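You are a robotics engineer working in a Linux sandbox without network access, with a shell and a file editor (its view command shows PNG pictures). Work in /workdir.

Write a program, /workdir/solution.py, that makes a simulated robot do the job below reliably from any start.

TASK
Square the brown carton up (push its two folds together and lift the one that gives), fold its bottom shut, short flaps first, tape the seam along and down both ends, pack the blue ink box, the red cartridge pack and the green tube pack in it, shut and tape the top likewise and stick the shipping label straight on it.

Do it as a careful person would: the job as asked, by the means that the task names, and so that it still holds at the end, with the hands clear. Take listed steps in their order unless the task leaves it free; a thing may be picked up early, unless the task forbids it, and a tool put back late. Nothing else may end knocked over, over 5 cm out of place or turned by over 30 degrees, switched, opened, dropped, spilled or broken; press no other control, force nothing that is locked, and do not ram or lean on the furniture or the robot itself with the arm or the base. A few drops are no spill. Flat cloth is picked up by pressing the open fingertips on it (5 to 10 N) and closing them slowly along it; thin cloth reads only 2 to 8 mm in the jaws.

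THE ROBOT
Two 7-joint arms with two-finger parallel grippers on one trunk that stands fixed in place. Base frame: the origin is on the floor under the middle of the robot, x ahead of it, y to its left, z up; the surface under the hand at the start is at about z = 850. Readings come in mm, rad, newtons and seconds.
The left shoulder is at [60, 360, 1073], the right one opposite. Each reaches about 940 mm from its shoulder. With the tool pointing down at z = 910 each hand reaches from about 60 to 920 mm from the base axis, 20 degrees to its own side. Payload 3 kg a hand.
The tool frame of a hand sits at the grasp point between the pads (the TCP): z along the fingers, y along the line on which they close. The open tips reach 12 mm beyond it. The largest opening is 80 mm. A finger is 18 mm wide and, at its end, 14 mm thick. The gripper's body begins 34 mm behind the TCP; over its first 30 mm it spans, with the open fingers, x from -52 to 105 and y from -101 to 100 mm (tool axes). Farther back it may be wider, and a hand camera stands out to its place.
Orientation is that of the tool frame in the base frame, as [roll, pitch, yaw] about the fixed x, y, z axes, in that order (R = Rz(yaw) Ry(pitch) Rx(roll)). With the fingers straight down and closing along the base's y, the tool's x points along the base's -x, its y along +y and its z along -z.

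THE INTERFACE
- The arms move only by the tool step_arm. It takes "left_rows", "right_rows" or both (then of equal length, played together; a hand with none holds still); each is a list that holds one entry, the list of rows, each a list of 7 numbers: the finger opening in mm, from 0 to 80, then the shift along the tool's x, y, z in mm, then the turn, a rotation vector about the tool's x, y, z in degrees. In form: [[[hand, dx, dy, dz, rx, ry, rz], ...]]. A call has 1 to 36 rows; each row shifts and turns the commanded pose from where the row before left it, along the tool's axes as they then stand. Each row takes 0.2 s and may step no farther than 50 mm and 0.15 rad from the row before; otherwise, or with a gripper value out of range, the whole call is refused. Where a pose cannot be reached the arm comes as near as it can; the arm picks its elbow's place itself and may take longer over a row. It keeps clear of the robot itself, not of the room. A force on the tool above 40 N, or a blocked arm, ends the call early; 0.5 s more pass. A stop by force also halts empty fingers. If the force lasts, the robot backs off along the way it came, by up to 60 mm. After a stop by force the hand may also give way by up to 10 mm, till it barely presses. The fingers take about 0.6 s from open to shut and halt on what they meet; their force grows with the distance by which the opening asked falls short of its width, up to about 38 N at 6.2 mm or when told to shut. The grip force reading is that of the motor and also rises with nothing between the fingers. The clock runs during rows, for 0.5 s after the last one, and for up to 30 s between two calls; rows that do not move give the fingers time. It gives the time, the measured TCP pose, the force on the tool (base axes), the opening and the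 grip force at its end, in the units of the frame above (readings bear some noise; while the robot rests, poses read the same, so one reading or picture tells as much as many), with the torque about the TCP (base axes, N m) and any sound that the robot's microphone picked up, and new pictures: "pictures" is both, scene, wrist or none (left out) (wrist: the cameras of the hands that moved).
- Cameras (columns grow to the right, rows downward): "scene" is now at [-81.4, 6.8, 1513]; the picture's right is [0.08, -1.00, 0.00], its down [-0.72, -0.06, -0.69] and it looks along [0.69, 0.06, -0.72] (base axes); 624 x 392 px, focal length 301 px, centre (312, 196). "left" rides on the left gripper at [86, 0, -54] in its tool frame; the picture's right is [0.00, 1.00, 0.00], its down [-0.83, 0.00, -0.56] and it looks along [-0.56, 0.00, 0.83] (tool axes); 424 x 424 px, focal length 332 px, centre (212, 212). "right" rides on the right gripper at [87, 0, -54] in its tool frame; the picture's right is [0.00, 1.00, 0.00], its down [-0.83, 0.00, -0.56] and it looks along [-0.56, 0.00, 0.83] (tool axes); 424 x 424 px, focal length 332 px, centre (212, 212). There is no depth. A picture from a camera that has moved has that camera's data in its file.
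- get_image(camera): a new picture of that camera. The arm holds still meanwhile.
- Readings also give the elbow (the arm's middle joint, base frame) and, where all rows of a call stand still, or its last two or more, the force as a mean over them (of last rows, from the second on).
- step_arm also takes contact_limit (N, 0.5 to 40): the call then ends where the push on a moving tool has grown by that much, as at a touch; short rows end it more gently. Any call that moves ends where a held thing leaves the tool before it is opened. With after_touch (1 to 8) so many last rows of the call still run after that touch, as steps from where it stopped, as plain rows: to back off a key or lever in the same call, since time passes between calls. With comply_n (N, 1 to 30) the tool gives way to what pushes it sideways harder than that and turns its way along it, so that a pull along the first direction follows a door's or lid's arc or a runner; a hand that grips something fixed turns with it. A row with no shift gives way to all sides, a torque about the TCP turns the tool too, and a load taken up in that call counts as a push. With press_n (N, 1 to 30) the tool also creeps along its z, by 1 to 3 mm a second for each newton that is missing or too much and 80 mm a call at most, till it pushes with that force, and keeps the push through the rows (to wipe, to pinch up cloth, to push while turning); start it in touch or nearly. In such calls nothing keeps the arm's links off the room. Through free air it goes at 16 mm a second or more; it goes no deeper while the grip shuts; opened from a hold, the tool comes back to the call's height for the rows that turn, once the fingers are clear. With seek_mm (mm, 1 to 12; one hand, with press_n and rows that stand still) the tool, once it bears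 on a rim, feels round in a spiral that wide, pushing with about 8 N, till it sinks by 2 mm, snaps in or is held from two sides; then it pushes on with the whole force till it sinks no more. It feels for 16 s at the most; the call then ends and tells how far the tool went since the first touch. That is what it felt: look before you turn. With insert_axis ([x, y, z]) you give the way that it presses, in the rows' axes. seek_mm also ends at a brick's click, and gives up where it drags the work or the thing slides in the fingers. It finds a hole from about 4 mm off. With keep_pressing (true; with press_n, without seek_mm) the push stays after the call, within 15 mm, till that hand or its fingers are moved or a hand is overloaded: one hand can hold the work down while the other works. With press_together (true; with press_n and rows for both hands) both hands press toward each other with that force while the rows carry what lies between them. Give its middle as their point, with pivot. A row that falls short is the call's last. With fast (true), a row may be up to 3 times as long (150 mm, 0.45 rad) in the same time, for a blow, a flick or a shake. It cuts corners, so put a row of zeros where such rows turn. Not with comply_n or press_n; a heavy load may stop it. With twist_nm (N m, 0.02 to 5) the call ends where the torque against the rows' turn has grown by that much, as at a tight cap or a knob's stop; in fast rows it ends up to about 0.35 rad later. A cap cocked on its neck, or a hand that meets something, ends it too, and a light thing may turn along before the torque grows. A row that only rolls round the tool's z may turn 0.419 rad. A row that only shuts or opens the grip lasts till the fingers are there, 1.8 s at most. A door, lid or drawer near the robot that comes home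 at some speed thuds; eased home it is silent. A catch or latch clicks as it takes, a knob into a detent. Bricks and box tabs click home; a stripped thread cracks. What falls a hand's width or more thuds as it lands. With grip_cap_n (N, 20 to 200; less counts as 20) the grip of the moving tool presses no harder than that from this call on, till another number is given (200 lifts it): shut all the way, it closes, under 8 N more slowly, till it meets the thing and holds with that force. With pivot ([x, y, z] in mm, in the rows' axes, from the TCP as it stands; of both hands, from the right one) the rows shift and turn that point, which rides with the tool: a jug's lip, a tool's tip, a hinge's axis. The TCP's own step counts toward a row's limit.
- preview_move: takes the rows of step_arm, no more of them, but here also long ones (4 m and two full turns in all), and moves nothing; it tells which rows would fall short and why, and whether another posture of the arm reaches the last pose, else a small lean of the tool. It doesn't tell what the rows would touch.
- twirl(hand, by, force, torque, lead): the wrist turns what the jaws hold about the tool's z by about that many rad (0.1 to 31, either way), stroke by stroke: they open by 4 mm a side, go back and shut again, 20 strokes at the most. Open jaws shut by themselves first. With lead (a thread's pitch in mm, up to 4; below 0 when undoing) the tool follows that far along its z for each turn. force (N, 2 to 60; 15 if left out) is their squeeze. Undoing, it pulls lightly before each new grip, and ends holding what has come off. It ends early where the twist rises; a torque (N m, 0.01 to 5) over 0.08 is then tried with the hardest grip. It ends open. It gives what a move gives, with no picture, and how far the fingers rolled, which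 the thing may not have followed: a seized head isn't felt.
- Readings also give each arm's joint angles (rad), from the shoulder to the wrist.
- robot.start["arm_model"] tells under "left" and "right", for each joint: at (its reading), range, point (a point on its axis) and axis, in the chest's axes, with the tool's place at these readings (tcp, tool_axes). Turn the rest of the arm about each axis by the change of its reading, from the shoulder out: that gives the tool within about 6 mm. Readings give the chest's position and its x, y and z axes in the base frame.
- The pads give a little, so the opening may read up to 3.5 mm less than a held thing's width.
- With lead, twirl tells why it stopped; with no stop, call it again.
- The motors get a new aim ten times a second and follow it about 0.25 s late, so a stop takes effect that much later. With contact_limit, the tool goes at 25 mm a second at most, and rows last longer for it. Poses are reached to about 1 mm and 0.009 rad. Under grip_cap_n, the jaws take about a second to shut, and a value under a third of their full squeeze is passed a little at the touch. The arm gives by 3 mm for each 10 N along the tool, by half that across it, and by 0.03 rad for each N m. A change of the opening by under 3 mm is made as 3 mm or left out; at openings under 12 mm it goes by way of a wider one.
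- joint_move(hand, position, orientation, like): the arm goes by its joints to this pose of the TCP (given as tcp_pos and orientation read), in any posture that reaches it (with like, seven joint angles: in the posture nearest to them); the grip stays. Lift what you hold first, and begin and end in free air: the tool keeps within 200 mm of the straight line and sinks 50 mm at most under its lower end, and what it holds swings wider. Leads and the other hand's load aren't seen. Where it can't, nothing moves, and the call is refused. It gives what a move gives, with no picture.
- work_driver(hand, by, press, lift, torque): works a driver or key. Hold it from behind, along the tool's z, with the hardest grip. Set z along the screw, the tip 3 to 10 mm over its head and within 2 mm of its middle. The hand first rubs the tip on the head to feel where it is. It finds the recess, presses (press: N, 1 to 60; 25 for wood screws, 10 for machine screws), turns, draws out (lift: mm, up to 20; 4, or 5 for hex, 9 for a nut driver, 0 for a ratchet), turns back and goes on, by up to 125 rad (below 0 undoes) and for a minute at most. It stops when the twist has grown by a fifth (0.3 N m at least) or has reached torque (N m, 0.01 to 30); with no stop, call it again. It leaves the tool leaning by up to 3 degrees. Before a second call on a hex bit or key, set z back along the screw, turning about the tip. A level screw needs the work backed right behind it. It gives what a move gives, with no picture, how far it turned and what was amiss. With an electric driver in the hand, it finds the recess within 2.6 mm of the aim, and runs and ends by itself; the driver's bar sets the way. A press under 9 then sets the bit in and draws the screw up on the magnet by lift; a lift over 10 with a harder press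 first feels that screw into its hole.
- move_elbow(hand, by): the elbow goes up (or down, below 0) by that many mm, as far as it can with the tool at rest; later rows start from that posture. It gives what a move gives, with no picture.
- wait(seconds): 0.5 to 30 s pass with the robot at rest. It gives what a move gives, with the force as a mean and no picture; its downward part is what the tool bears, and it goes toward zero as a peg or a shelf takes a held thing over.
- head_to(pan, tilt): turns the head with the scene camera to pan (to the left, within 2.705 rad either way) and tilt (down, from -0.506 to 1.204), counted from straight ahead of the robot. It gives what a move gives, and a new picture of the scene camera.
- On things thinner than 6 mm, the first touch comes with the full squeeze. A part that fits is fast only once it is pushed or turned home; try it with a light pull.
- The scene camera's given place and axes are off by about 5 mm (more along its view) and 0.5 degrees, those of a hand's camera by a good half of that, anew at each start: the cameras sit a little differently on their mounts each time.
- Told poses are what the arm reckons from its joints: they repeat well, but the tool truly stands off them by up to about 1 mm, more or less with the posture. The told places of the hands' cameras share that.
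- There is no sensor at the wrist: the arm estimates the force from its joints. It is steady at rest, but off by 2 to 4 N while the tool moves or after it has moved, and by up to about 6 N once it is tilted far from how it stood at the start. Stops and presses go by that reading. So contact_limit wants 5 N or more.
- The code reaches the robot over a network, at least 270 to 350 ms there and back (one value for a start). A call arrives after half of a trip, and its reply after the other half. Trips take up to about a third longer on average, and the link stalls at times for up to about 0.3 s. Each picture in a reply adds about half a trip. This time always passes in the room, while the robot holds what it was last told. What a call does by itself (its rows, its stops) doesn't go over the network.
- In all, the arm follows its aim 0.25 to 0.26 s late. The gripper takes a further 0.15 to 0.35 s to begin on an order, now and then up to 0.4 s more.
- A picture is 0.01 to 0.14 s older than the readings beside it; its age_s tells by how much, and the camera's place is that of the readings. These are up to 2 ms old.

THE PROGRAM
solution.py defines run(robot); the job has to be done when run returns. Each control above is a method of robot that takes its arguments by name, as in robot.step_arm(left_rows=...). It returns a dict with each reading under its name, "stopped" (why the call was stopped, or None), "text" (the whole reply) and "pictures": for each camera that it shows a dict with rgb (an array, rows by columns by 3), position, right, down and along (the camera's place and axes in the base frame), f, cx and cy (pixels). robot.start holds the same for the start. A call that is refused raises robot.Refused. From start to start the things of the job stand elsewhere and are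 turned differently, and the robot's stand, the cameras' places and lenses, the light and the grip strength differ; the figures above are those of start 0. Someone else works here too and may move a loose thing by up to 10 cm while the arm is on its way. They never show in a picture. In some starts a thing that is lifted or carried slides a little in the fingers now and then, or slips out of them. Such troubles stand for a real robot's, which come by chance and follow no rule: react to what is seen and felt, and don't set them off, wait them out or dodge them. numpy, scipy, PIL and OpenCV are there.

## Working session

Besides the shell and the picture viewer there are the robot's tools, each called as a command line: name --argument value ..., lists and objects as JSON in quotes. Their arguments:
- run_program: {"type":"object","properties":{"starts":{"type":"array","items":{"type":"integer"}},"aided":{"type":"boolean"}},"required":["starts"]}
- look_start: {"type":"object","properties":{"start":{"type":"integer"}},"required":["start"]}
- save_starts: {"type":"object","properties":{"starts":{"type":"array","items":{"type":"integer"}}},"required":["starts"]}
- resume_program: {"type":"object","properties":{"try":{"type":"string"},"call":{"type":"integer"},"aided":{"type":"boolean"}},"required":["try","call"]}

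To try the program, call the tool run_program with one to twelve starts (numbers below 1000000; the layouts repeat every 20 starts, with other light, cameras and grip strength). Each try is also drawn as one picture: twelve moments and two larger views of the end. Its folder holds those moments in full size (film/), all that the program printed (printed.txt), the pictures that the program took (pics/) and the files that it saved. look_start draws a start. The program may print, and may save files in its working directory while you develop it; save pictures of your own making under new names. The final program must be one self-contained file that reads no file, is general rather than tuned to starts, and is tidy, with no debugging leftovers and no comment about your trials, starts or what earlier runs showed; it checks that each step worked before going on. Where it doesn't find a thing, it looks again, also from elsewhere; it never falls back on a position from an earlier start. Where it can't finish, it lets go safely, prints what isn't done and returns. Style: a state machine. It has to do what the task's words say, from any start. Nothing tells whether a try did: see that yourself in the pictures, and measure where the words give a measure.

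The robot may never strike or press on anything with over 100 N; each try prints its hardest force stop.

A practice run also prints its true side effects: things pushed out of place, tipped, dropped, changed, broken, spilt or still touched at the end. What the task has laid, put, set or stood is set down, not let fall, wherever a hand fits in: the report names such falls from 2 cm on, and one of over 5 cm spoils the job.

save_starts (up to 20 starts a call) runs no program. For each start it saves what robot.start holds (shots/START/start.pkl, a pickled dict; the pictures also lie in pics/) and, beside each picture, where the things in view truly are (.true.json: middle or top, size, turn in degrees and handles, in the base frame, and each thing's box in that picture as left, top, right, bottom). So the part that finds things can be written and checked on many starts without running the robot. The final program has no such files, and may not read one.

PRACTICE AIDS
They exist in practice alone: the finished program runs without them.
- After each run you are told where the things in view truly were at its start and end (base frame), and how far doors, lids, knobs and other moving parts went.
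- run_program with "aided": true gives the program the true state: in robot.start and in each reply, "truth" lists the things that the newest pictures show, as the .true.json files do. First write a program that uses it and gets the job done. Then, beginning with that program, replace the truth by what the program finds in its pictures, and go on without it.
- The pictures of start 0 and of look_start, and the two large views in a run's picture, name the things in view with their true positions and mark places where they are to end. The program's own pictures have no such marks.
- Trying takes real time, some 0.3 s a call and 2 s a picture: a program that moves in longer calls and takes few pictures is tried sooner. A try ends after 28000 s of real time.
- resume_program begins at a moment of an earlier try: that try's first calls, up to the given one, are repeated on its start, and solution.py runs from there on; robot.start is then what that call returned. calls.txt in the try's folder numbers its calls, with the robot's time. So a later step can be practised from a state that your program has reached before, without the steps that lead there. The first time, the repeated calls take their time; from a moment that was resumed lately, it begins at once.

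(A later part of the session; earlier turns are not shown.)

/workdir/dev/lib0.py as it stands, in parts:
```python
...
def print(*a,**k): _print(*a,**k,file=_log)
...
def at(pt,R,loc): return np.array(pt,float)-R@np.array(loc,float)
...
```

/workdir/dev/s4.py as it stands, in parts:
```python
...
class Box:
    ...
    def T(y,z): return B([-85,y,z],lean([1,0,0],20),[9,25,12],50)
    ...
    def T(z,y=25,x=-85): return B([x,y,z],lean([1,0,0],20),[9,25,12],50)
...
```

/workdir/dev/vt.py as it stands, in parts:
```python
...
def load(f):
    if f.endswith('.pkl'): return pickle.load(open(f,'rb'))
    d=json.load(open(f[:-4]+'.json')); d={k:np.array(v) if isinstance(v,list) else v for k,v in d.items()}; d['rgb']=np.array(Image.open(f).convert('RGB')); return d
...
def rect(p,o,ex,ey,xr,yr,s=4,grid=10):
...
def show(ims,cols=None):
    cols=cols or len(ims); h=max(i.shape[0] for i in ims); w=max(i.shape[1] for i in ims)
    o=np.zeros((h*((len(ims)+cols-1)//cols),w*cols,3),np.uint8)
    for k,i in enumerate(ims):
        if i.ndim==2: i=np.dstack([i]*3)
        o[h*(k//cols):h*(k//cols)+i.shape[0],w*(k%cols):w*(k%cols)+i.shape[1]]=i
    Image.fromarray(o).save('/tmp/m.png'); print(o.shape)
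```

run_program --starts '[31,32,33,34,35,36,37,38,39]' --aided true

```text
start 31: the program ran to its end; ended at 29 s after 18 calls; force stops 0; side effects: none; picture: runs/036_start31/film.png
truly, at the start (base frame, mm): brown carton middle [444.0, 13.0, 852.0], turned -79.0 degrees; blue ink box middle [464.0, 211.0, 872.0], turned 147.0 degrees; brown carton inside top [398.0, 4.0, 928.0], turned -79.0 degrees; red cartridge pack middle [649.0, 214.0, 867.0], turned 161.0 degrees; green tube pack middle [749.0, 355.0, 863.0], turned 177.0 degrees; shipping label middle [542.0, -520.0, 925.0], turned -69.0 degrees; brown carton back wall middle [472.0, -135.0, 861.0], turned to 178.0 degrees (shut 90.0, open 0.0); brown carton back top flap middle [562.0, -118.0, 861.0], turned to 0.0 degrees (shut 90.0, open 0.0); brown carton back bottom flap middle [382.0, -152.0, 861.0], turned to 0.0 degrees (shut 90.0, open 0.0); red tape gun middle [599.0, -305.0, 879.0], turned 11.0 degrees; brown carton front top flap middle [534.0, 30.0, 852.0], turned to 0.0 degrees (shut 90.0, open 0.0); brown carton left wall middle [438.0, 47.0, 858.0], turned to 2.0 degrees (shut 90.0, open 0.0); brown carton left top flap middle [524.0, 63.0, 858.0], turned to 0.0 degrees (shut 90.0, open 0.0); brown carton front bottom flap middle [354.0, -4.0, 852.0], turned to 0.0 degrees (shut 90.0, open 0.0); brown carton left bottom flap middle [352.0, 31.0, 858.0], turned to 0.0 degrees (shut 90.0, open 0.0)
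truly, at the end (base frame, mm): blue ink box middle [464.0, 211.0, 872.0], turned 147.0 degrees; red cartridge pack middle [649.0, 214.0, 867.0], turned 161.0 degrees; green tube pack middle [749.0, 355.0, 863.0], turned 177.0 degrees; shipping label middle [542.0, -520.0, 925.0], turned -69.0 degrees; label feeder middle [566.0, -511.0, 887.0], turned -69.0 degrees; red tape gun middle [599.0, -305.0, 879.0], turned 11.0 degrees; brown carton right bottom flap middle [393.0, -185.0, 854.0], turned to -0.0 degrees (shut 90.0, open 0.0); brown carton right wall middle [479.0, -169.0, 854.0], turned to 2.0 degrees (shut 90.0, open 0.0); brown carton back bottom flap middle [382.0, -152.0, 861.0], turned to 0.0 degrees (shut 90.0, open 0.0)
truly, parts that move: brown carton back wall turns from 90 (shut) to 0 (open) degrees: 178 at the start, 178 to 178 on the way, 178 at the end; brown carton back top flap turns from 90 (shut) to 0 (open) degrees: 0 at the start, 0 to 0 on the way, 0 at the end; brown carton back bottom flap turns from 90 (shut) to 0 (open) degrees: 0 at the start, 0 to 0 on the way, 0 at the end; brown carton front top flap turns from 90 (shut) to 0 (open) degrees: 0 at the start, 0 to 0 on the way, 0 at the end; brown carton left wall turns from 90 (shut) to 0 (open) degrees: 2 at the start, 2 to 2 on the way, 2 at the end; brown carton left top flap turns from 90 (shut) to 0 (open) degrees: 0 at the start, 0 to 0 on the way, 0 at the end; brown carton front bottom flap turns from 90 (shut) to 0 (open) degrees: 0 at the start, 0 to 0 on the way, 0 at the end; brown carton left bottom flap turns from 90 (shut) to 0 (open) degrees: 0 at the start, 0 to 0 on the way, 0 at the end

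start 32: the program ran to its end; ended at 28 s after 18 calls; force stops 0; side effects: none; picture: runs/036_start32/film.png
truly, at the start (base frame, mm): brown carton middle [500.0, -25.0, 852.0], turned -90.0 degrees; blue ink box middle [440.0, 300.0, 872.0], turned -11.0 degrees; brown carton inside top [453.0, -25.0, 928.0], turned -90.0 degrees; red cartridge pack middle [509.0, 170.0, 867.0], turned 177.0 degrees; green tube pack middle [624.0, 317.0, 863.0], turned -31.0 degrees; shipping label middle [525.0, -540.0, 925.0], turned -90.0 degrees; brown carton back top flap middle [591.0, -175.0, 861.0], turned to 0.0 degrees (shut 90.0, open 0.0); brown carton back wall middle [500.0, -175.0, 861.0], turned to 178.0 degrees (shut 90.0, open 0.0); red tape gun middle [519.0, -401.0, 879.0], turned 10.0 degrees; carton leaflet middle [869.0, -70.0, 983.0], turned -90.0 degrees; brown carton front top flap middle [591.0, -25.0, 852.0], turned to 0.0 degrees (shut 90.0, open 0.0); brown carton back bottom flap middle [409.0, -175.0, 861.0], turned to 0.0 degrees (shut 90.0, open 0.0); brown carton left top flap middle [587.0, 10.0, 858.0], turned to 0.0 degrees (shut 90.0, open 0.0); brown carton left wall middle [500.0, 10.0, 858.0], turned to 2.0 degrees (shut 90.0, open 0.0); brown carton left bottom flap middle [413.0, 10.0, 858.0], turned to 0.0 degrees (shut 90.0, open 0.0); label feeder middle [551.0, -540.0, 887.0], turned -90.0 degrees
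truly, at the end (base frame, mm): blue ink box middle [440.0, 300.0, 872.0], turned -11.0 degrees; red cartridge pack middle [509.0, 170.0, 867.0], turned 177.0 degrees; green tube pack middle [624.0, 317.0, 863.0], turned -31.0 degrees; shipping label middle [525.0, -540.0, 925.0], turned -90.0 degrees; red tape gun middle [519.0, -401.0, 879.0], turned 10.0 degrees; label feeder middle [551.0, -540.0, 887.0], turned -90.0 degrees; brown carton right bottom flap middle [413.0, -210.0, 854.0], turned to -0.0 degrees (shut 90.0, open 0.0); brown carton right wall middle [500.0, -210.0, 854.0], turned to 2.0 degrees (shut 90.0, open 0.0); brown carton back bottom flap middle [409.0, -175.0, 861.0], turned to 0.0 degrees (shut 90.0, open 0.0); brown carton back wall middle [500.0, -175.0, 861.0], turned to 178.0 degrees (shut 90.0, open 0.0); brown carton right top flap middle [588.0, -210.0, 854.0], turned to -0.0 degrees (shut 90.0, open 0.0)
truly, parts that move: brown carton back top flap turns from 90 (shut) to 0 (open) degrees: 0 at the start, 0 to 0 on the way, 0 at the end; brown carton back wall turns from 90 (shut) to 0 (open) degrees: 178 at the start, 178 to 178 on the way, 178 at the end; brown carton front top flap turns from 90 (shut) to 0 (open) degrees: 0 at the start, 0 to 0 on the way, 0 at the end; brown carton back bottom flap turns from 90 (shut) to 0 (open) degrees: 0 at the start, 0 to 0 on the way, 0 at the end; brown carton left top flap turns from 90 (shut) to 0 (open) degrees: 0 at the start, 0 to 0 on the way, 0 at the end; brown carton left wall turns from 90 (shut) to 0 (open) degrees: 2 at the start, 2 to 2 on the way, 2 at the end; brown carton left bottom flap turns from 90 (shut) to 0 (open) degrees: 0 at the start, 0 to 0 on the way,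 0 at the end; brown carton front bottom flap turns from 90 (shut) to 0 (open) degrees: 0 at the start, 0 to 0 on the way, 0 at the end

start 33: the program ran to its end; ended at 30 s after 18 calls; force stops 0; side effects: none; picture: runs/036_start33/film.png
truly, at the start (base frame, mm): brown carton middle [650.0, 25.0, 852.0], turned -90.0 degrees; blue ink box middle [526.0, 370.0, 872.0], turned 14.0 degrees; brown carton inside top [603.0, 25.0, 928.0], turned -90.0 degrees; red cartridge pack middle [803.0, 310.0, 867.0], turned 101.0 degrees; green tube pack middle [790.0, 178.0, 863.0], turned 12.0 degrees; shipping label middle [675.0, -490.0, 925.0], turned -90.0 degrees; red tape gun middle [669.0, -351.0, 879.0], turned 10.0 degrees; brown carton back wall middle [650.0, -125.0, 861.0], turned to 178.0 degrees (shut 90.0, open 0.0); brown carton back bottom flap middle [559.0, -125.0, 861.0], turned to 0.0 degrees (shut 90.0, open 0.0); brown carton back top flap middle [741.0, -125.0, 861.0], turned to 0.0 degrees (shut 90.0, open 0.0); label feeder middle [701.0, -490.0, 887.0], turned -90.0 degrees; brown carton left bottom flap middle [563.0, 60.0, 858.0], turned to 0.0 degrees (shut 90.0, open 0.0); brown carton front bottom flap middle [559.0, 25.0, 852.0], turned to 0.0 degrees (shut 90.0, open 0.0); brown carton front top flap middle [741.0, 25.0, 852.0], turned to 0.0 degrees (shut 90.0, open 0.0); brown carton left wall middle [650.0, 60.0, 858.0], turned to 2.0 degrees (shut 90.0, open 0.0); brown carton left top flap middle [737.0, 60.0, 858.0], turned to 0.0 degrees (shut 90.0, open 0.0)
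truly, at the end (base frame, mm): brown carton middle [650.0, 25.0, 852.0], turned -90.0 degrees; blue ink box middle [526.0, 370.0, 872.0], turned 14.0 degrees; red cartridge pack middle [803.0, 310.0, 867.0], turned 101.0 degrees; green tube pack middle [790.0, 178.0, 863.0], turned 12.0 degrees; shipping label middle [675.0, -490.0, 925.0], turned -90.0 degrees; label feeder middle [701.0, -490.0, 887.0], turned -90.0 degrees; red tape gun middle [669.0, -351.0, 879.0], turned 10.0 degrees
truly, parts that move: brown carton back wall turns from 90 (shut) to 0 (open) degrees: 178 at the start, 178 to 178 on the way, 178 at the end; brown carton back bottom flap turns from 90 (shut) to 0 (open) degrees: 0 at the start, 0 to 0 on the way, 0 at the end; brown carton back top flap turns from 90 (shut) to 0 (open) degrees: 0 at the start, 0 to 0 on the way, 0 at the end; brown carton left bottom flap turns from 90 (shut) to 0 (open) degrees: 0 at the start, 0 to 0 on the way, 0 at the end; brown carton front bottom flap turns from 90 (shut) to 0 (open) degrees: 0 at the start, 0 to 0 on the way, 0 at the end; brown carton front top flap turns from 90 (shut) to 0 (open) degrees: 0 at the start, 0 to 0 on the way, 0 at the end; brown carton left wall turns from 90 (shut) to 0 (open) degrees: 2 at the start, 2 to 2 on the way, 2 at the end; brown carton left top flap turns from 90 (shut) to 0 (open) degrees: 0 at the start, 0 to 0 on the way, 0 at the end

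start 34: the program ran to its end; ended at 37 s after 18 calls; force stops 0; side effects: none; picture: runs/036_start34/film.png
truly, at the start (base frame, mm): brown carton middle [462.0, -25.0, 852.0], turned -96.0 degrees; blue ink box middle [445.0, 307.0, 872.0], turned 39.0 degrees; brown carton inside top [415.0, -21.0, 928.0], turned -96.0 degrees; red cartridge pack middle [620.0, 259.0, 867.0], turned 12.0 degrees; green tube pack middle [447.0, 171.0, 863.0], turned 22.0 degrees; shipping label middle [433.0, -588.0, 925.0], turned -94.0 degrees; red tape gun middle [514.0, -392.0, 879.0], turned 21.0 degrees; brown carton back top flap middle [537.0, -184.0, 861.0], turned to 0.0 degrees (shut 90.0, open 0.0); brown carton back wall middle [447.0, -175.0, 861.0], turned to 178.0 degrees (shut 90.0, open 0.0); brown carton left wall middle [465.0, 10.0, 858.0], turned to 2.0 degrees (shut 90.0, open 0.0); brown carton left bottom flap middle [378.0, 18.0, 858.0], turned to 0.0 degrees (shut 90.0, open 0.0); brown carton front top flap middle [552.0, -35.0, 852.0], turned to 0.0 degrees (shut 90.0, open 0.0); brown carton left top flap middle [552.0, 1.0, 858.0], turned to 0.0 degrees (shut 90.0, open 0.0); carton leaflet middle [840.0, -8.0, 983.0], turned -94.0 degrees; brown carton back bottom flap middle [356.0, -165.0, 861.0], turned to 0.0 degrees (shut 90.0, open 0.0); brown carton front bottom flap middle [371.0, -16.0, 852.0], turned to 0.0 degrees (shut 90.0, open 0.0)
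truly, at the end (base frame, mm): blue ink box middle [445.0, 307.0, 872.0], turned 39.0 degrees; red cartridge pack middle [620.0, 259.0, 867.0], turned 12.0 degrees; green tube pack middle [447.0, 171.0, 863.0], turned 22.0 degrees; shipping label middle [433.0, -588.0, 925.0], turned -94.0 degrees; red tape gun middle [514.0, -392.0, 879.0], turned 21.0 degrees; label feeder middle [459.0, -590.0, 887.0], turned -94.0 degrees; brown carton right wall middle [443.0, -210.0, 854.0], turned to 2.0 degrees (shut 90.0, open 0.0); brown carton right bottom flap middle [356.0, -201.0, 854.0], turned to -0.0 degrees (shut 90.0, open 0.0); brown carton right top flap middle [530.0, -218.0, 854.0], turned to -0.0 degrees (shut 90.0, open 0.0); brown carton back wall middle [447.0, -175.0, 861.0], turned to 178.0 degrees (shut 90.0, open 0.0); brown carton back bottom flap middle [356.0, -165.0, 861.0], turned to 0.0 degrees (shut 90.0, open 0.0); brown carton back top flap middle [537.0, -184.0, 861.0], turned to 0.0 degrees (shut 90.0, open 0.0)
truly, parts that move: brown carton back top flap turns from 90 (shut) to 0 (open) degrees: 0 at the start, 0 to 0 on the way, 0 at the end; brown carton back wall turns from 90 (shut) to 0 (open) degrees: 178 at the start, 178 to 178 on the way, 178 at the end; brown carton left wall turns from 90 (shut) to 0 (open) degrees: 2 at the start, 2 to 2 on the way, 2 at the end; brown carton left bottom flap turns from 90 (shut) to 0 (open) degrees: 0 at the start, 0 to 0 on the way, 0 at the end; brown carton front top flap turns from 90 (shut) to 0 (open) degrees: 0 at the start, 0 to 0 on the way, 0 at the end; brown carton left top flap turns from 90 (shut) to 0 (open) degrees: 0 at the start, 0 to 0 on the way, 0 at the end; brown carton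 back bottom flap turns from 90 (shut) to 0 (open) degrees: 0 at the start, 0 to 0 on the way, 0 at the end; brown carton front bottom flap turns from 90 (shut) to 0 (open) degrees: 0 at the start, 0 to 0 on the way, 0 at the end

start 35: the program crashed; ended at 5 s after 3 calls; force stops 0; side effects: none; picture: runs/036_start35/film.png
truly, at the start (base frame, mm): blue ink box middle [419.0, 240.0, 872.0], turned -113.0 degrees; brown carton inside top [374.0, -101.0, 928.0], turned -50.0 degrees; red cartridge pack middle [651.0, 134.0, 867.0], turned 63.0 degrees; green tube pack middle [621.0, 267.0, 863.0], turned 6.0 degrees; shipping label middle [494.0, -609.0, 925.0], turned -109.0 degrees; red tape gun middle [536.0, -376.0, 879.0], turned 21.0 degrees; brown carton back wall middle [506.0, -186.0, 861.0], turned to 178.0 degrees (shut 90.0, open 0.0); brown carton back bottom flap middle [436.0, -244.0, 861.0], turned to 0.0 degrees (shut 90.0, open 0.0); brown carton back top flap middle [576.0, -127.0, 861.0], turned to 0.0 degrees (shut 90.0, open 0.0); carton leaflet middle [816.0, -166.0, 983.0], turned -91.0 degrees; brown carton left top flap middle [454.0, 13.0, 858.0], turned to 0.0 degrees (shut 90.0, open 0.0); brown carton front top flap middle [480.0, -12.0, 852.0], turned to 0.0 degrees (shut 90.0, open 0.0); brown carton front bottom flap middle [340.0, -129.0, 852.0], turned to 0.0 degrees (shut 90.0, open 0.0); brown carton left wall middle [387.0, -44.0, 858.0], turned to 2.0 degrees (shut 90.0, open 0.0); brown carton left bottom flap middle [320.0, -100.0, 858.0], turned to 0.0 degrees (shut 90.0, open 0.0); label feeder middle [518.0, -617.0, 887.0], turned -109.0 degrees
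truly, at the end (base frame, mm): blue ink box middle [419.0, 240.0, 872.0], turned -113.0 degrees; brown carton inside top [374.0, -101.0, 928.0], turned -50.0 degrees; red cartridge pack middle [651.0, 134.0, 867.0], turned 63.0 degrees; green tube pack middle [621.0, 267.0, 863.0], turned 6.0 degrees; shipping label middle [494.0, -609.0, 925.0], turned -109.0 degrees; red tape gun middle [536.0, -376.0, 879.0], turned 21.0 degrees; label feeder middle [518.0, -617.0, 887.0], turned -109.0 degrees; brown carton back bottom flap middle [436.0, -244.0, 861.0], turned to 0.0 degrees (shut 90.0, open 0.0); brown carton back wall middle [506.0, -186.0, 861.0], turned to 178.0 degrees (shut 90.0, open 0.0)
truly, parts that move: brown carton back wall turns from 90 (shut) to 0 (open) degrees: 178 at the start, 178 to 178 on the way, 178 at the end; brown carton back bottom flap turns from 90 (shut) to 0 (open) degrees: 0 at the start, 0 to 0 on the way, 0 at the end; brown carton back top flap turns from 90 (shut) to 0 (open) degrees: 0 at the start, 0 to 0 on the way, 0 at the end; brown carton left top flap turns from 90 (shut) to 0 (open) degrees: 0 at the start, 0 to 0 on the way, 0 at the end; brown carton front top flap turns from 90 (shut) to 0 (open) degrees: 0 at the start, 0 to 0 on the way, 0 at the end; brown carton front bottom flap turns from 90 (shut) to 0 (open) degrees: 0 at the start, 0 to 0 on the way, 0 at the end; brown carton left wall turns from 90 (shut) to 0 (open) degrees: 2 at the start, 2 to 2 on the way, 2 at the end; brown carton left bottom flap turns from 90 (shut) to 0 (open) degrees: 0 at the start, 0 to 0 on the way, 0 at the end
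Traceback (most recent call last):
  File "solution.py", line 209, in run
    t=T['brown carton']; yaw=t['yaw']+90; B=Box(np.array(t['centre'])-75*rot(EZ,yaw)[:,1],yaw,850)
      ~^^^^^^^^^^^^^^^^
KeyError: 'brown carton'

start 36: the program crashed; ended at 5 s after 3 calls; force stops 0; side effects: none; picture: runs/036_start36/film.png
truly, at the start (base frame, mm): blue ink box middle [495.0, 309.0, 872.0], turned -2.0 degrees; brown carton inside top [306.0, 47.0, 928.0], turned -75.0 degrees; red cartridge pack middle [590.0, 172.0, 867.0], turned 165.0 degrees; green tube pack middle [642.0, 327.0, 863.0], turned 53.0 degrees; shipping label middle [420.0, -525.0, 925.0], turned -112.0 degrees; red tape gun middle [465.0, -322.0, 879.0], turned 4.0 degrees; carton leaflet middle [779.0, -44.0, 983.0], turned -95.0 degrees; brown carton back top flap middle [479.0, -60.0, 861.0], turned to 0.0 degrees (shut 90.0, open 0.0); brown carton back wall middle [391.0, -84.0, 861.0], turned to 178.0 degrees (shut 90.0, open 0.0); brown carton left top flap middle [426.0, 117.0, 858.0], turned to 0.0 degrees (shut 90.0, open 0.0); brown carton back bottom flap middle [303.0, -109.0, 861.0], turned to 0.0 degrees (shut 90.0, open 0.0); brown carton front top flap middle [440.0, 84.0, 852.0], turned to 0.0 degrees (shut 90.0, open 0.0); brown carton left wall middle [342.0, 94.0, 858.0], turned to 2.0 degrees (shut 90.0, open 0.0); label feeder middle [444.0, -534.0, 887.0], turned -112.0 degrees
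truly, at the end (base frame, mm): blue ink box middle [495.0, 309.0, 872.0], turned -2.0 degrees; brown carton inside top [306.0, 47.0, 928.0], turned -75.0 degrees; red cartridge pack middle [590.0, 172.0, 867.0], turned 165.0 degrees; green tube pack middle [642.0, 327.0, 863.0], turned 53.0 degrees; shipping label middle [420.0, -525.0, 925.0], turned -112.0 degrees; label feeder middle [444.0, -534.0, 887.0], turned -112.0 degrees; red tape gun middle [465.0, -322.0, 879.0], turned 4.0 degrees
truly, parts that move: brown carton back top flap turns from 90 (shut) to 0 (open) degrees: 0 at the start, 0 to 0 on the way, 0 at the end; brown carton back wall turns from 90 (shut) to 0 (open) degrees: 178 at the start, 178 to 178 on the way, 178 at the end; brown carton left top flap turns from 90 (shut) to 0 (open) degrees: 0 at the start, 0 to 0 on the way, 0 at the end; brown carton back bottom flap turns from 90 (shut) to 0 (open) degrees: 0 at the start, 0 to 0 on the way, 0 at the end; brown carton front top flap turns from 90 (shut) to 0 (open) degrees: 0 at the start, 0 to 0 on the way, 0 at the end; brown carton left wall turns from 90 (shut) to 0 (open) degrees: 2 at the start, 2 to 2 on the way, 2 at the end
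Traceback (most recent call last):
  File "solution.py", line 209, in run
    t=T['brown carton']; yaw=t['yaw']+90; B=Box(np.array(t['centre'])-75*rot(EZ,yaw)[:,1],yaw,850)
      ~^^^^^^^^^^^^^^^^
KeyError: 'brown carton'

start 37: the program crashed; ended at 5 s after 3 calls; force stops 0; side effects: none; picture: runs/036_start37/film.png
truly, at the start (base frame, mm): blue ink box middle [341.0, 212.0, 872.0], turned -86.0 degrees; brown carton inside top [350.0, 18.0, 928.0], turned -100.0 degrees; red cartridge pack middle [438.0, 224.0, 867.0], turned -15.0 degrees; green tube pack middle [584.0, 219.0, 863.0], turned -6.0 degrees; shipping label middle [556.0, -546.0, 925.0], turned -91.0 degrees; brown carton back top flap middle [461.0, -154.0, 861.0], turned to 0.0 degrees (shut 90.0, open 0.0); brown carton back wall middle [371.0, -138.0, 861.0], turned to 178.0 degrees (shut 90.0, open 0.0); brown carton front top flap middle [487.0, -6.0, 852.0], turned to 0.0 degrees (shut 90.0, open 0.0); red tape gun middle [582.0, -391.0, 879.0], turned 4.0 degrees; brown carton left top flap middle [489.0, 30.0, 858.0], turned to 0.0 degrees (shut 90.0, open 0.0); carton leaflet middle [818.0, -46.0, 983.0], turned -90.0 degrees; brown carton left wall middle [403.0, 44.0, 858.0], turned to 2.0 degrees (shut 90.0, open 0.0); brown carton back bottom flap middle [281.0, -123.0, 861.0], turned to 0.0 degrees (shut 90.0, open 0.0); brown carton front bottom flap middle [307.0, 25.0, 852.0], turned to 0.0 degrees (shut 90.0, open 0.0); brown carton left bottom flap middle [316.0, 59.0, 858.0], turned to 0.0 degrees (shut 90.0, open 0.0); label feeder middle [582.0, -547.0, 887.0], turned -91.0 degrees
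truly, at the end (base frame, mm): blue ink box middle [341.0, 212.0, 872.0], turned -86.0 degrees; brown carton inside top [350.0, 18.0, 928.0], turned -100.0 degrees; red cartridge pack middle [438.0, 224.0, 867.0], turned -15.0 degrees; green tube pack middle [584.0, 219.0, 863.0], turned -6.0 degrees; shipping label middle [556.0, -546.0, 925.0], turned -91.0 degrees; label feeder middle [582.0, -547.0, 887.0], turned -91.0 degrees; red tape gun middle [582.0, -391.0, 879.0], turned 4.0 degrees; brown carton right top flap middle [452.0, -187.0, 854.0], turned to -0.0 degrees (shut 90.0, open 0.0); brown carton right wall middle [365.0, -173.0, 854.0], turned to 2.0 degrees (shut 90.0, open 0.0); brown carton back top flap middle [461.0, -154.0, 861.0], turned to 0.0 degrees (shut 90.0, open 0.0); brown carton back wall middle [371.0, -138.0, 861.0], turned to 178.0 degrees (shut 90.0, open 0.0)
truly, parts that move: brown carton back top flap turns from 90 (shut) to 0 (open) degrees: 0 at the start, 0 to 0 on the way, 0 at the end; brown carton back wall turns from 90 (shut) to 0 (open) degrees: 178 at the start, 178 to 178 on the way, 178 at the end; brown carton front top flap turns from 90 (shut) to 0 (open) degrees: 0 at the start, 0 to 0 on the way, 0 at the end; brown carton left top flap turns from 90 (shut) to 0 (open) degrees: 0 at the start, 0 to 0 on the way, 0 at the end; brown carton left wall turns from 90 (shut) to 0 (open) degrees: 2 at the start, 2 to 2 on the way, 2 at the end; brown carton back bottom flap turns from 90 (shut) to 0 (open) degrees: 0 at the start, 0 to 0 on the way, 0 at the end; brown carton front bottom flap turns from 90 (shut) to 0 (open) degrees: 0 at the start, 0 to 0 on the way, 0 at the end; brown carton left bottom flap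 turns from 90 (shut) to 0 (open) degrees: 0 at the start, 0 to 0 on the way, 0 at the end
Traceback (most recent call last):
  File "solution.py", line 209, in run
    t=T['brown carton']; yaw=t['yaw']+90; B=Box(np.array(t['centre'])-75*rot(EZ,yaw)[:,1],yaw,850)
      ~^^^^^^^^^^^^^^^^
KeyError: 'brown carton'

start 38: the program ran to its end; ended at 35 s after 18 calls; force stops 0; side effects: none; picture: runs/036_start38/film.png
truly, at the start (base frame, mm): brown carton middle [467.0, 3.0, 852.0], turned -107.0 degrees; blue ink box middle [388.0, 279.0, 872.0], turned -93.0 degrees; brown carton inside top [422.0, 17.0, 928.0], turned -107.0 degrees; red cartridge pack middle [558.0, 190.0, 867.0], turned 5.0 degrees; green tube pack middle [664.0, 303.0, 863.0], turned 66.0 degrees; shipping label middle [571.0, -568.0, 925.0], turned -100.0 degrees; brown carton left wall middle [477.0, 36.0, 858.0], turned to 2.0 degrees (shut 90.0, open 0.0); brown carton back top flap middle [511.0, -167.0, 861.0], turned to 0.0 degrees (shut 90.0, open 0.0); brown carton left bottom flap middle [394.0, 62.0, 858.0], turned to 0.0 degrees (shut 90.0, open 0.0); brown carton back wall middle [423.0, -140.0, 861.0], turned to 178.0 degrees (shut 90.0, open 0.0); brown carton left top flap middle [561.0, 11.0, 858.0], turned to 0.0 degrees (shut 90.0, open 0.0); brown carton front bottom flap middle [380.0, 30.0, 852.0], turned to 0.0 degrees (shut 90.0, open 0.0); brown carton back bottom flap middle [336.0, -114.0, 861.0], turned to 0.0 degrees (shut 90.0, open 0.0); brown carton front top flap middle [555.0, -24.0, 852.0], turned to 0.0 degrees (shut 90.0, open 0.0); red tape gun middle [593.0, -380.0, 879.0], turned -13.0 degrees; carton leaflet middle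 [845.0, -17.0, 983.0], turned -95.0 degrees
truly, at the end (base frame, mm): blue ink box middle [388.0, 279.0, 872.0], turned -93.0 degrees; red cartridge pack middle [558.0, 190.0, 867.0], turned 5.0 degrees; green tube pack middle [664.0, 303.0, 863.0], turned 66.0 degrees; shipping label middle [571.0, -568.0, 925.0], turned -100.0 degrees; red tape gun middle [593.0, -380.0, 879.0], turned -13.0 degrees; label feeder middle [597.0, -573.0, 887.0], turned -100.0 degrees; brown carton right top flap middle [497.0, -200.0, 854.0], turned to -0.0 degrees (shut 90.0, open 0.0); brown carton right wall middle [413.0, -174.0, 854.0], turned to 2.0 degrees (shut 90.0, open 0.0); brown carton back top flap middle [511.0, -167.0, 861.0], turned to 0.0 degrees (shut 90.0, open 0.0); brown carton back wall middle [423.0, -140.0, 861.0], turned to 178.0 degrees (shut 90.0, open 0.0)
truly, parts that move: brown carton left wall turns from 90 (shut) to 0 (open) degrees: 2 at the start, 2 to 2 on the way, 2 at the end; brown carton back top flap turns from 90 (shut) to 0 (open) degrees: 0 at the start, 0 to 0 on the way, 0 at the end; brown carton left bottom flap turns from 90 (shut) to 0 (open) degrees: 0 at the start, 0 to 0 on the way, 0 at the end; brown carton back wall turns from 90 (shut) to 0 (open) degrees: 178 at the start, 178 to 178 on the way, 178 at the end; brown carton left top flap turns from 90 (shut) to 0 (open) degrees: 0 at the start, 0 to 0 on the way, 0 at the end; brown carton front bottom flap turns from 90 (shut) to 0 (open) degrees: 0 at the start, 0 to 0 on the way, 0 at the end; brown carton back bottom flap turns from 90 (shut) to 0 (open) degrees: 0 at the start, 0 to 0 on the way, 0 at the end; brown carton front top flap turns from 90 (shut)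 to 0 (open) degrees: 0 at the start, 0 to 0 on the way, 0 at the end

start 39: the program ran to its end; ended at 30 s after 18 calls; force stops 0; side effects: none; picture: runs/036_start39/film.png
truly, at the start (base frame, mm): brown carton middle [474.0, 17.0, 852.0], turned -86.0 degrees; blue ink box middle [442.0, 360.0, 872.0], turned -8.0 degrees; brown carton inside top [427.0, 13.0, 928.0], turned -86.0 degrees; red cartridge pack middle [514.0, 188.0, 867.0], turned -4.0 degrees; green tube pack middle [658.0, 213.0, 863.0], turned 89.0 degrees; shipping label middle [602.0, -528.0, 925.0], turned -90.0 degrees; red tape gun middle [598.0, -328.0, 879.0], turned 21.0 degrees; brown carton back top flap middle [576.0, -126.0, 861.0], turned to 0.0 degrees (shut 90.0, open 0.0); brown carton back wall middle [485.0, -133.0, 861.0], turned to 178.0 degrees (shut 90.0, open 0.0); brown carton left wall middle [471.0, 52.0, 858.0], turned to 2.0 degrees (shut 90.0, open 0.0); brown carton left top flap middle [558.0, 59.0, 858.0], turned to 0.0 degrees (shut 90.0, open 0.0); brown carton left bottom flap middle [384.0, 45.0, 858.0], turned to 0.0 degrees (shut 90.0, open 0.0); brown carton back bottom flap middle [394.0, -140.0, 861.0], turned to 0.0 degrees (shut 90.0, open 0.0); brown carton front top flap middle [565.0, 24.0, 852.0], turned to 0.0 degrees (shut 90.0, open 0.0); brown carton front bottom flap middle [382.0, 10.0, 852.0], turned to 0.0 degrees (shut 90.0, open 0.0); label feeder middle [628.0, -528.0, 887.0], turned -90.0 degrees
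truly, at the end (base frame, mm): blue ink box middle [442.0, 360.0, 872.0], turned -8.0 degrees; red cartridge pack middle [514.0, 188.0, 867.0], turned -4.0 degrees; green tube pack middle [658.0, 213.0, 863.0], turned 89.0 degrees; shipping label middle [602.0, -528.0, 925.0], turned -90.0 degrees; label feeder middle [628.0, -528.0, 887.0], turned -90.0 degrees; red tape gun middle [598.0, -328.0, 879.0], turned 21.0 degrees; brown carton right bottom flap middle [401.0, -175.0, 854.0], turned to -0.0 degrees (shut 90.0, open 0.0); brown carton right wall middle [488.0, -168.0, 854.0], turned to 2.0 degrees (shut 90.0, open 0.0); brown carton back bottom flap middle [394.0, -140.0, 861.0], turned to 0.0 degrees (shut 90.0, open 0.0)
truly, parts that move: brown carton back top flap turns from 90 (shut) to 0 (open) degrees: 0 at the start, 0 to 0 on the way, 0 at the end; brown carton back wall turns from 90 (shut) to 0 (open) degrees: 178 at the start, 178 to 178 on the way, 178 at the end; brown carton left wall turns from 90 (shut) to 0 (open) degrees: 2 at the start, 2 to 2 on the way, 2 at the end; brown carton left top flap turns from 90 (shut) to 0 (open) degrees: 0 at the start, 0 to 0 on the way, 0 at the end; brown carton left bottom flap turns from 90 (shut) to 0 (open) degrees: 0 at the start, 0 to 0 on the way, 0 at the end; brown carton back bottom flap turns from 90 (shut) to 0 (open) degrees: 0 at the start, 0 to 0 on the way, 0 at the end; brown carton front top flap turns from 90 (shut) to 0 (open) degrees: 0 at the start, 0 to 0 on the way, 0 at the end; brown carton front bottom flap turns from 90 (shut) to 0 (open) degrees: 0 at the start, 0 to 0 on the way, 0 at the end
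```

```bash
cd /workdir/dev; cat > lay.py <<'E'
"""True layouts: L[k] = dict(dir, flat=(x,y,yaw), gun=(hx,hy,yaw), label=(x,y,yaw of pinched end->far end), feeder, leaf, blue/red/green)"""
import glob,pickle,numpy as np
def things(T):
    o={}
    if 'brown carton back wall' in T and 'brown carton left wall' in T:
        b=T['brown carton back wall']; l=T['brown carton left wall']; d=np.array(l['centre'][:2])-b['pivot'][:2]; a=np.arctan2(-d[0],d[1]); ey=d/np.linalg.norm(d)
        o['flat']=np.r_[(np.array(l['centre'][:2])-110*ey+b['pivot'][:2]+185*ey+b['centre'][:2]+75*ey)/3,np.degrees(a)]
    for k,n,dy in(('label','shipping label',90),('feeder','label feeder',90),('leaf','carton leaflet',90),('blue','blue ink box',0),('red','red cartridge pack',0),('green','green tube pack',0)):
        if n in T: o[k]=np.r_[T[n]['centre'][:2],T[n]['yaw']+dy]
    if 'red tape gun' in T: g=T['red tape gun']; o['gun']=np.r_[g['handles'][0][:2],g['yaw']]
    return o
L={}
for d in glob.glob('/workdir/runs/03[456]_start*'):
    p=pickle.load(open(d+'/scene.pkl','rb')); L[int(d.split('start')[1])%20]=dict(things({t['name']:t for t in p['truth']}),dir=d)
L=dict(sorted(L.items()))
E
python3 - <<'E'
from vt import *; from lay import L
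np.set_printoptions(precision=0,suppress=True)
ims=[]
for k,l in L.items():
    p=load(l['dir']+'/scene.pkl'); im=rect(p,[0,0,860],[0,-1,0],[1,0,0],(-500,750),(100,1050),.28,100); cv2.putText(im,str(k),(300,40),0,.8,(255,255,255),2); ims.append(im)
    a=np.radians(l['gun'][2]); G=np.array([[np.cos(a),np.sin(a)],[-np.sin(a),np.cos(a)]])
    print(k,l['flat'],l.get('leaf'),'feeder in gun',G@(l['feeder']-l['gun'])[:2],l['feeder'][2]-l['gun'][2])
show(ims,5)
E
```

```text
Traceback (most recent call last):
  File "<stdin>", line 6, in <module>
KeyError: 'gun'
```

View /tmp/m.png

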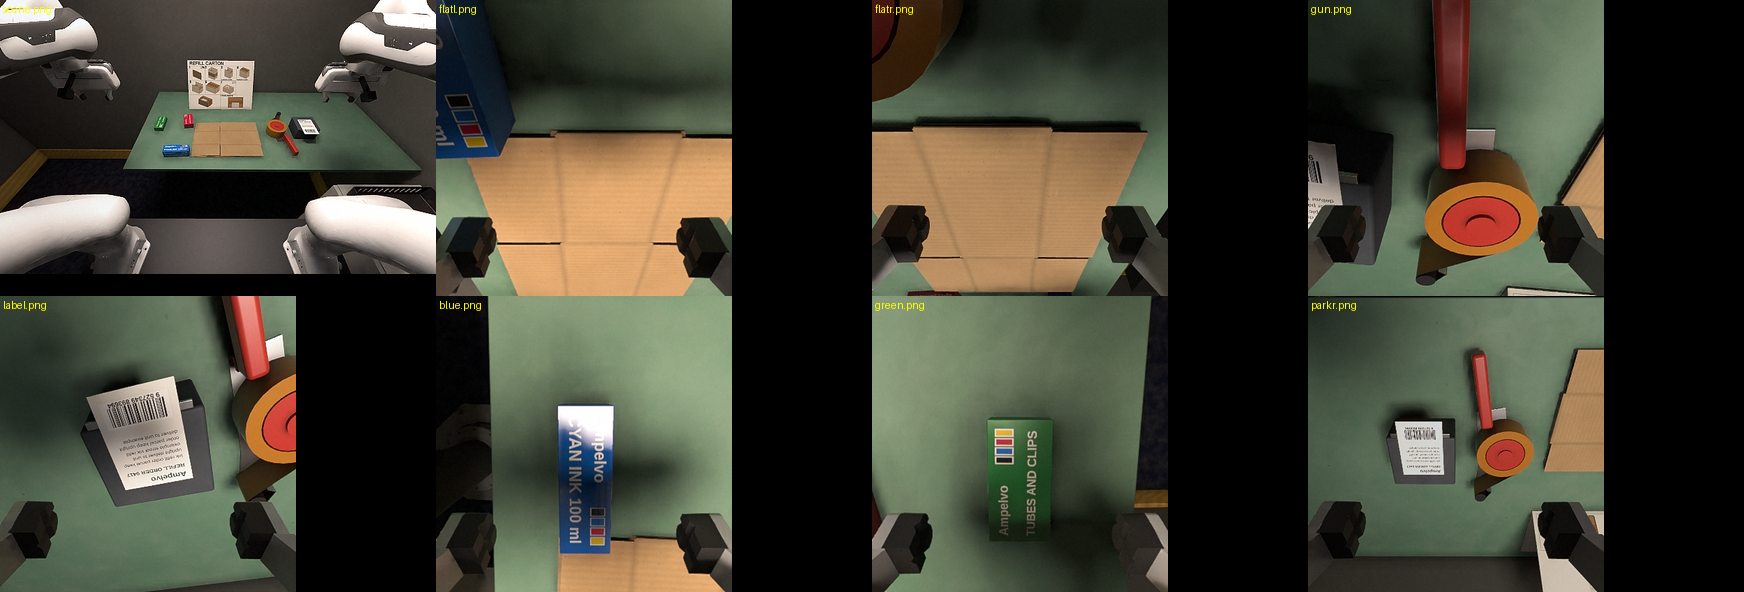

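```bash
cd /workdir/dev; python3 - <<'E'
s=open('lay.py').read()
s=s[:s.index("    p=pickle.load")]+'''    k=int(d.split('start')[1])%20; T={}
    for f in glob.glob(f'/workdir/shots/{k}/pics/*.true.json'): T.update({t['name']:t for t in json.load(open(f))['things']})
    for f in glob.glob(d+'/*.pkl'): T.update({t['name']:t for t in pickle.load(open(f,'rb'))['truth']})
    L[k]=dict(things(T),dir=d)
L=dict(sorted(L.items()))
'''
open('lay.py','w').write(s.replace('import glob,','import json,glob,'))
E
python3 - <<'E' && echo done
from vt import *; from lay import L
np.set_printoptions(precision=0,suppress=True)
ims=[]
for k,l in L.items():
    p=load(l['dir']+'/scene.pkl'); im=rect(p,[0,0,860],[0,-1,0],[1,0,0],(-500,750),(100,1050),.28,100); cv2.putText(im,str(k),(300,40),0,.8,(255,255,255),2); ims.append(im)
    if 'feeder' not in l: a=np.radians(l['label'][2]); l['feeder']=l['label']+[26*np.cos(a),26*np.sin(a),0]
    a=np.radians(l['gun'][2]); G=np.array([[np.cos(a),np.sin(a)],[-np.sin(a),np.cos(a)]])
    print(k,l['flat'],l.get('leaf'),'feeder in gun',G@(l['feeder']-l['gun'])[:2],l['feeder'][2]-l['gun'][2])
show(ims,5)
E
```

```text
0 [658.  19.  41.] None feeder in gun [  -8. -174.] 20.0
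1 [550. -50.  -0.] [919. -20.   0.] feeder in gun [ 101. -125.] -10.0
2 [579. -66.   9.] [860.  35.  20.] feeder in gun [  32. -150.] -10.0
3 [550. -50.  -0.] [919. -20.   0.] feeder in gun [ 101. -125.] -10.0
4 [621. -18.  52.] None feeder in gun [ -56. -152.] -36.0
5 [578. -39.  13.] [919. -92.   1.] feeder in gun [  96. -193.] -43.0
6 [548. -87.   9.] [865.  15.   4.] feeder in gun [ 159. -131.] 2.0
7 [557. -67.  -2.] [853. -33.   1.] feeder in gun [  38. -134.] -11.0
8 [ 568. -107.   21.] None feeder in gun [  25. -220.] 22.0
9 [646. -94.  36.] None feeder in gun [ 176. -146.] 2.0
10 [480. -73.  10.] [781. -20.  -1.] feeder in gun [ 213. -177.] -30.0
11 [458. -61.  11.] [908.  14.   6.] feeder in gun [  21. -178.] 10.0
12 [ 500. -100.   -0.] None feeder in gun [ 101. -125.] -10.0
13 [650. -50.  -0.] [1019.  -20.    0.] feeder in gun [ 101. -125.] -10.0
14 [ 454. -100.   -6.] [840.  -8.  -4.] feeder in gun [ -29. -147.] -25.0
15 [ 458. -128.   40.] [ 816. -165.   -1.] feeder in gun [ -10. -202.] -40.0
16 [371. -12.  16.] [779. -44.  -5.] feeder in gun [  58. -192.] -26.0
17 [384. -64. -10.] [818. -46.   0.] feeder in gun [  83. -138.] -5.0
18 [445. -69. -17.] [845. -17.  -5.] feeder in gun [ 141. -169.] 3.0
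19 [479. -58.   4.] [874.  93.  -4.] feeder in gun [  50. -181.] -21.0
(1064, 1750, 3)
done
```

View /tmp/m.png

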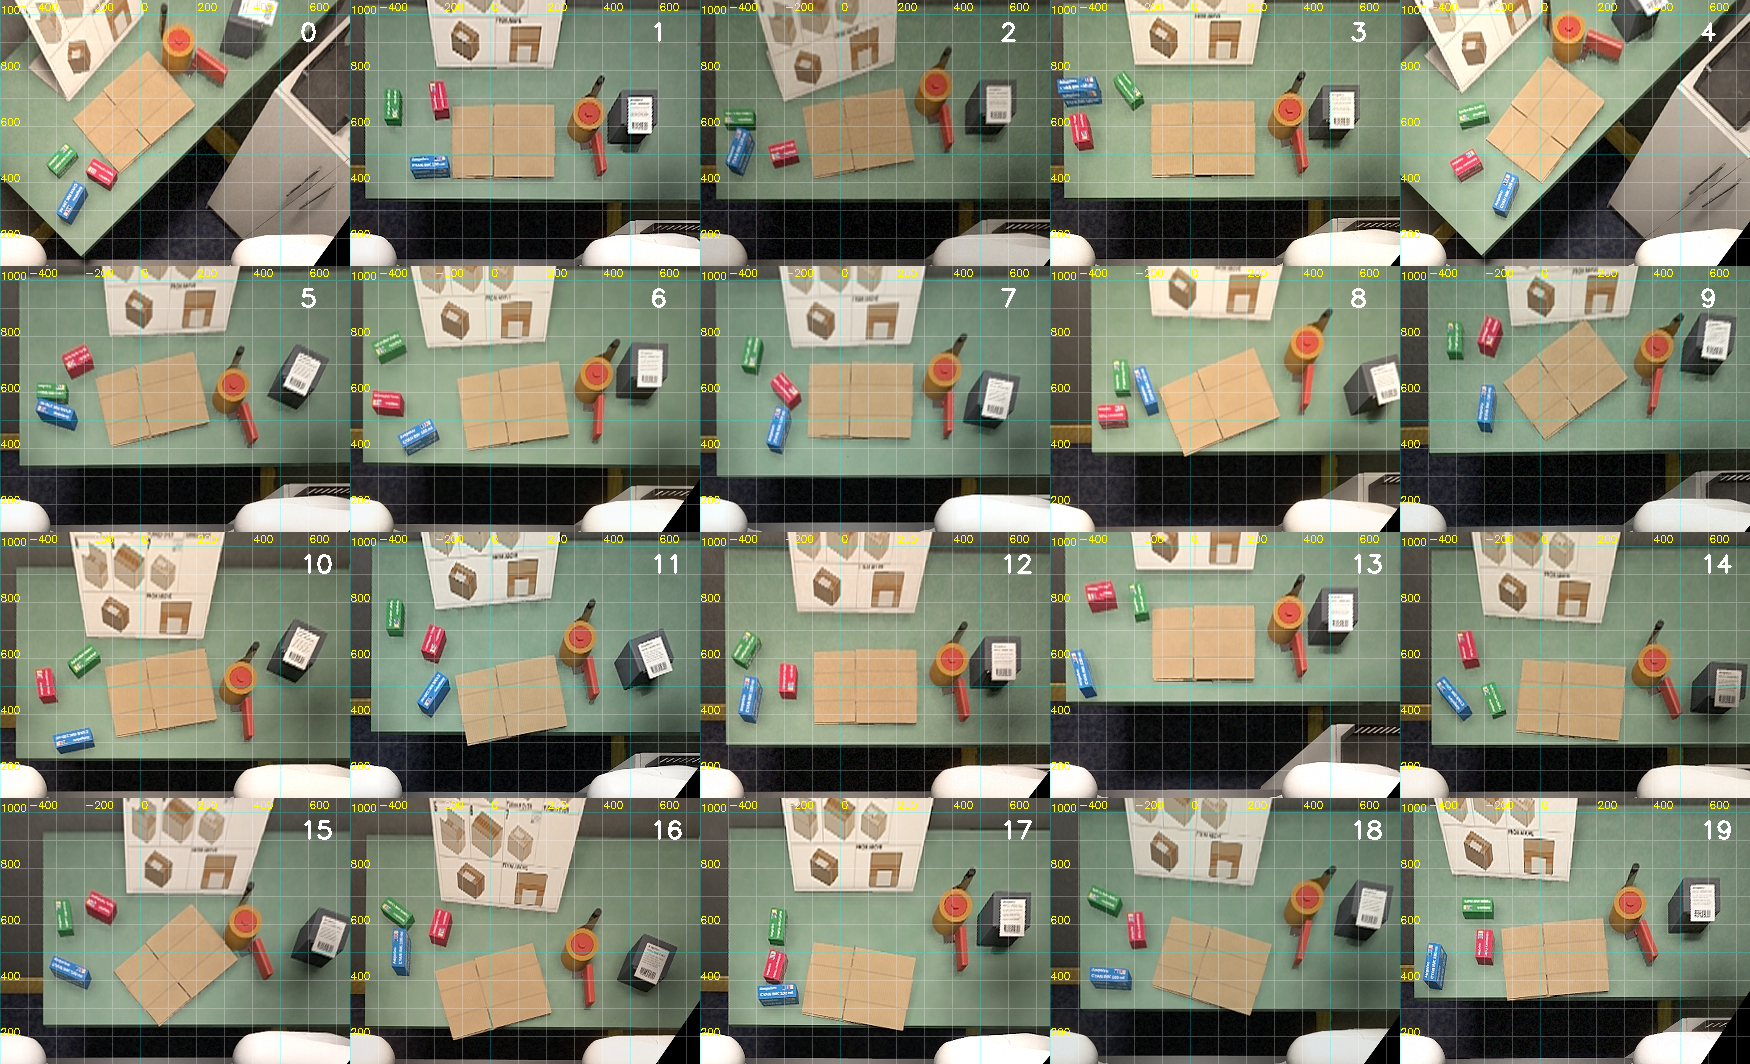

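```bash
cd /workdir/dev
python3 - <<'E'
from vt import *; from lay import L
import glob
np.set_printoptions(precision=2,suppress=True)
def ab(rgb):
    l=np.log(cv2.GaussianBlur(rgb.astype(np.float32),(0,0),.8)+6); return l[...,0]-l[...,1],l[...,2]-l[...,1],rgb.max(-1)
ims=[]
for names in (['scene'],['flatl','flatr','gun','label','blue','red','green','parkl','parkr'],None):
    H=np.zeros((500,600,3)); N=np.zeros((500,600,1)); med=[]
    fs=[l['dir']+f'/{n}.pkl' for l in L.values() for n in names] if names else glob.glob('../runs/02[367]_start3/[alrp]*.pkl')+glob.glob('../runs/032_start3/*.pkl')
    for f in fs:
        try: p=load(f)
        except: continue
        a,b,v=ab(p['rgb']); m=v>25
        t=m&(a<-.15)&(a>-.55)&(b<-.05)&(b>-.45)&(v>60)
        if t.sum()>500: med.append([np.median(a[t]),np.median(b[t]),np.median(v[t])])
        x=np.clip((a[m]+1.4)*200,0,599).astype(int); y=np.clip((1-b[m])*200,0,499).astype(int)
        np.add.at(H,(y,x),p['rgb'][m]/v[m][:,None]); np.add.at(N,(y,x),1)
    print(np.percentile(med,[0,10,50,90,100],axis=0).T)
    im=(H/np.maximum(N,1)*np.clip(np.log1p(N)/7,0,1)*255).astype(np.uint8)
    for g in np.arange(-1.4,1.6,.2):
        cv2.line(im,(int((g+1.4)*200),0),(int((g+1.4)*200),499),(70,70,70)); cv2.line(im,(0,int((1-g)*200)),(599,int((1-g)*200)),(70,70,70)); cv2.putText(im,'%.1f'%g,(int((g+1.4)*200),495),0,.33,(255,255,255)); cv2.putText(im,'%.1f'%g,(0,int((1-g)*200)),0,.33,(255,255,255))
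    ims.append(im)
show(ims)
E
```

```text
[[ -0.24  -0.23  -0.18  -0.16  -0.16]
 [ -0.3   -0.28  -0.25  -0.21  -0.2 ]
 [ 84.    96.8  107.5  123.6  147.  ]]
[[ -0.25  -0.21  -0.18  -0.16  -0.15]
 [ -0.3   -0.27  -0.23  -0.21  -0.17]
 [ 77.    94.4  118.   145.2  186.  ]]
[[ -0.22  -0.2   -0.2   -0.16  -0.16]
 [ -0.24  -0.23  -0.21  -0.21  -0.19]
 [ 87.    94.1  108.5  145.4  162.  ]]
(500, 1800, 3)
```

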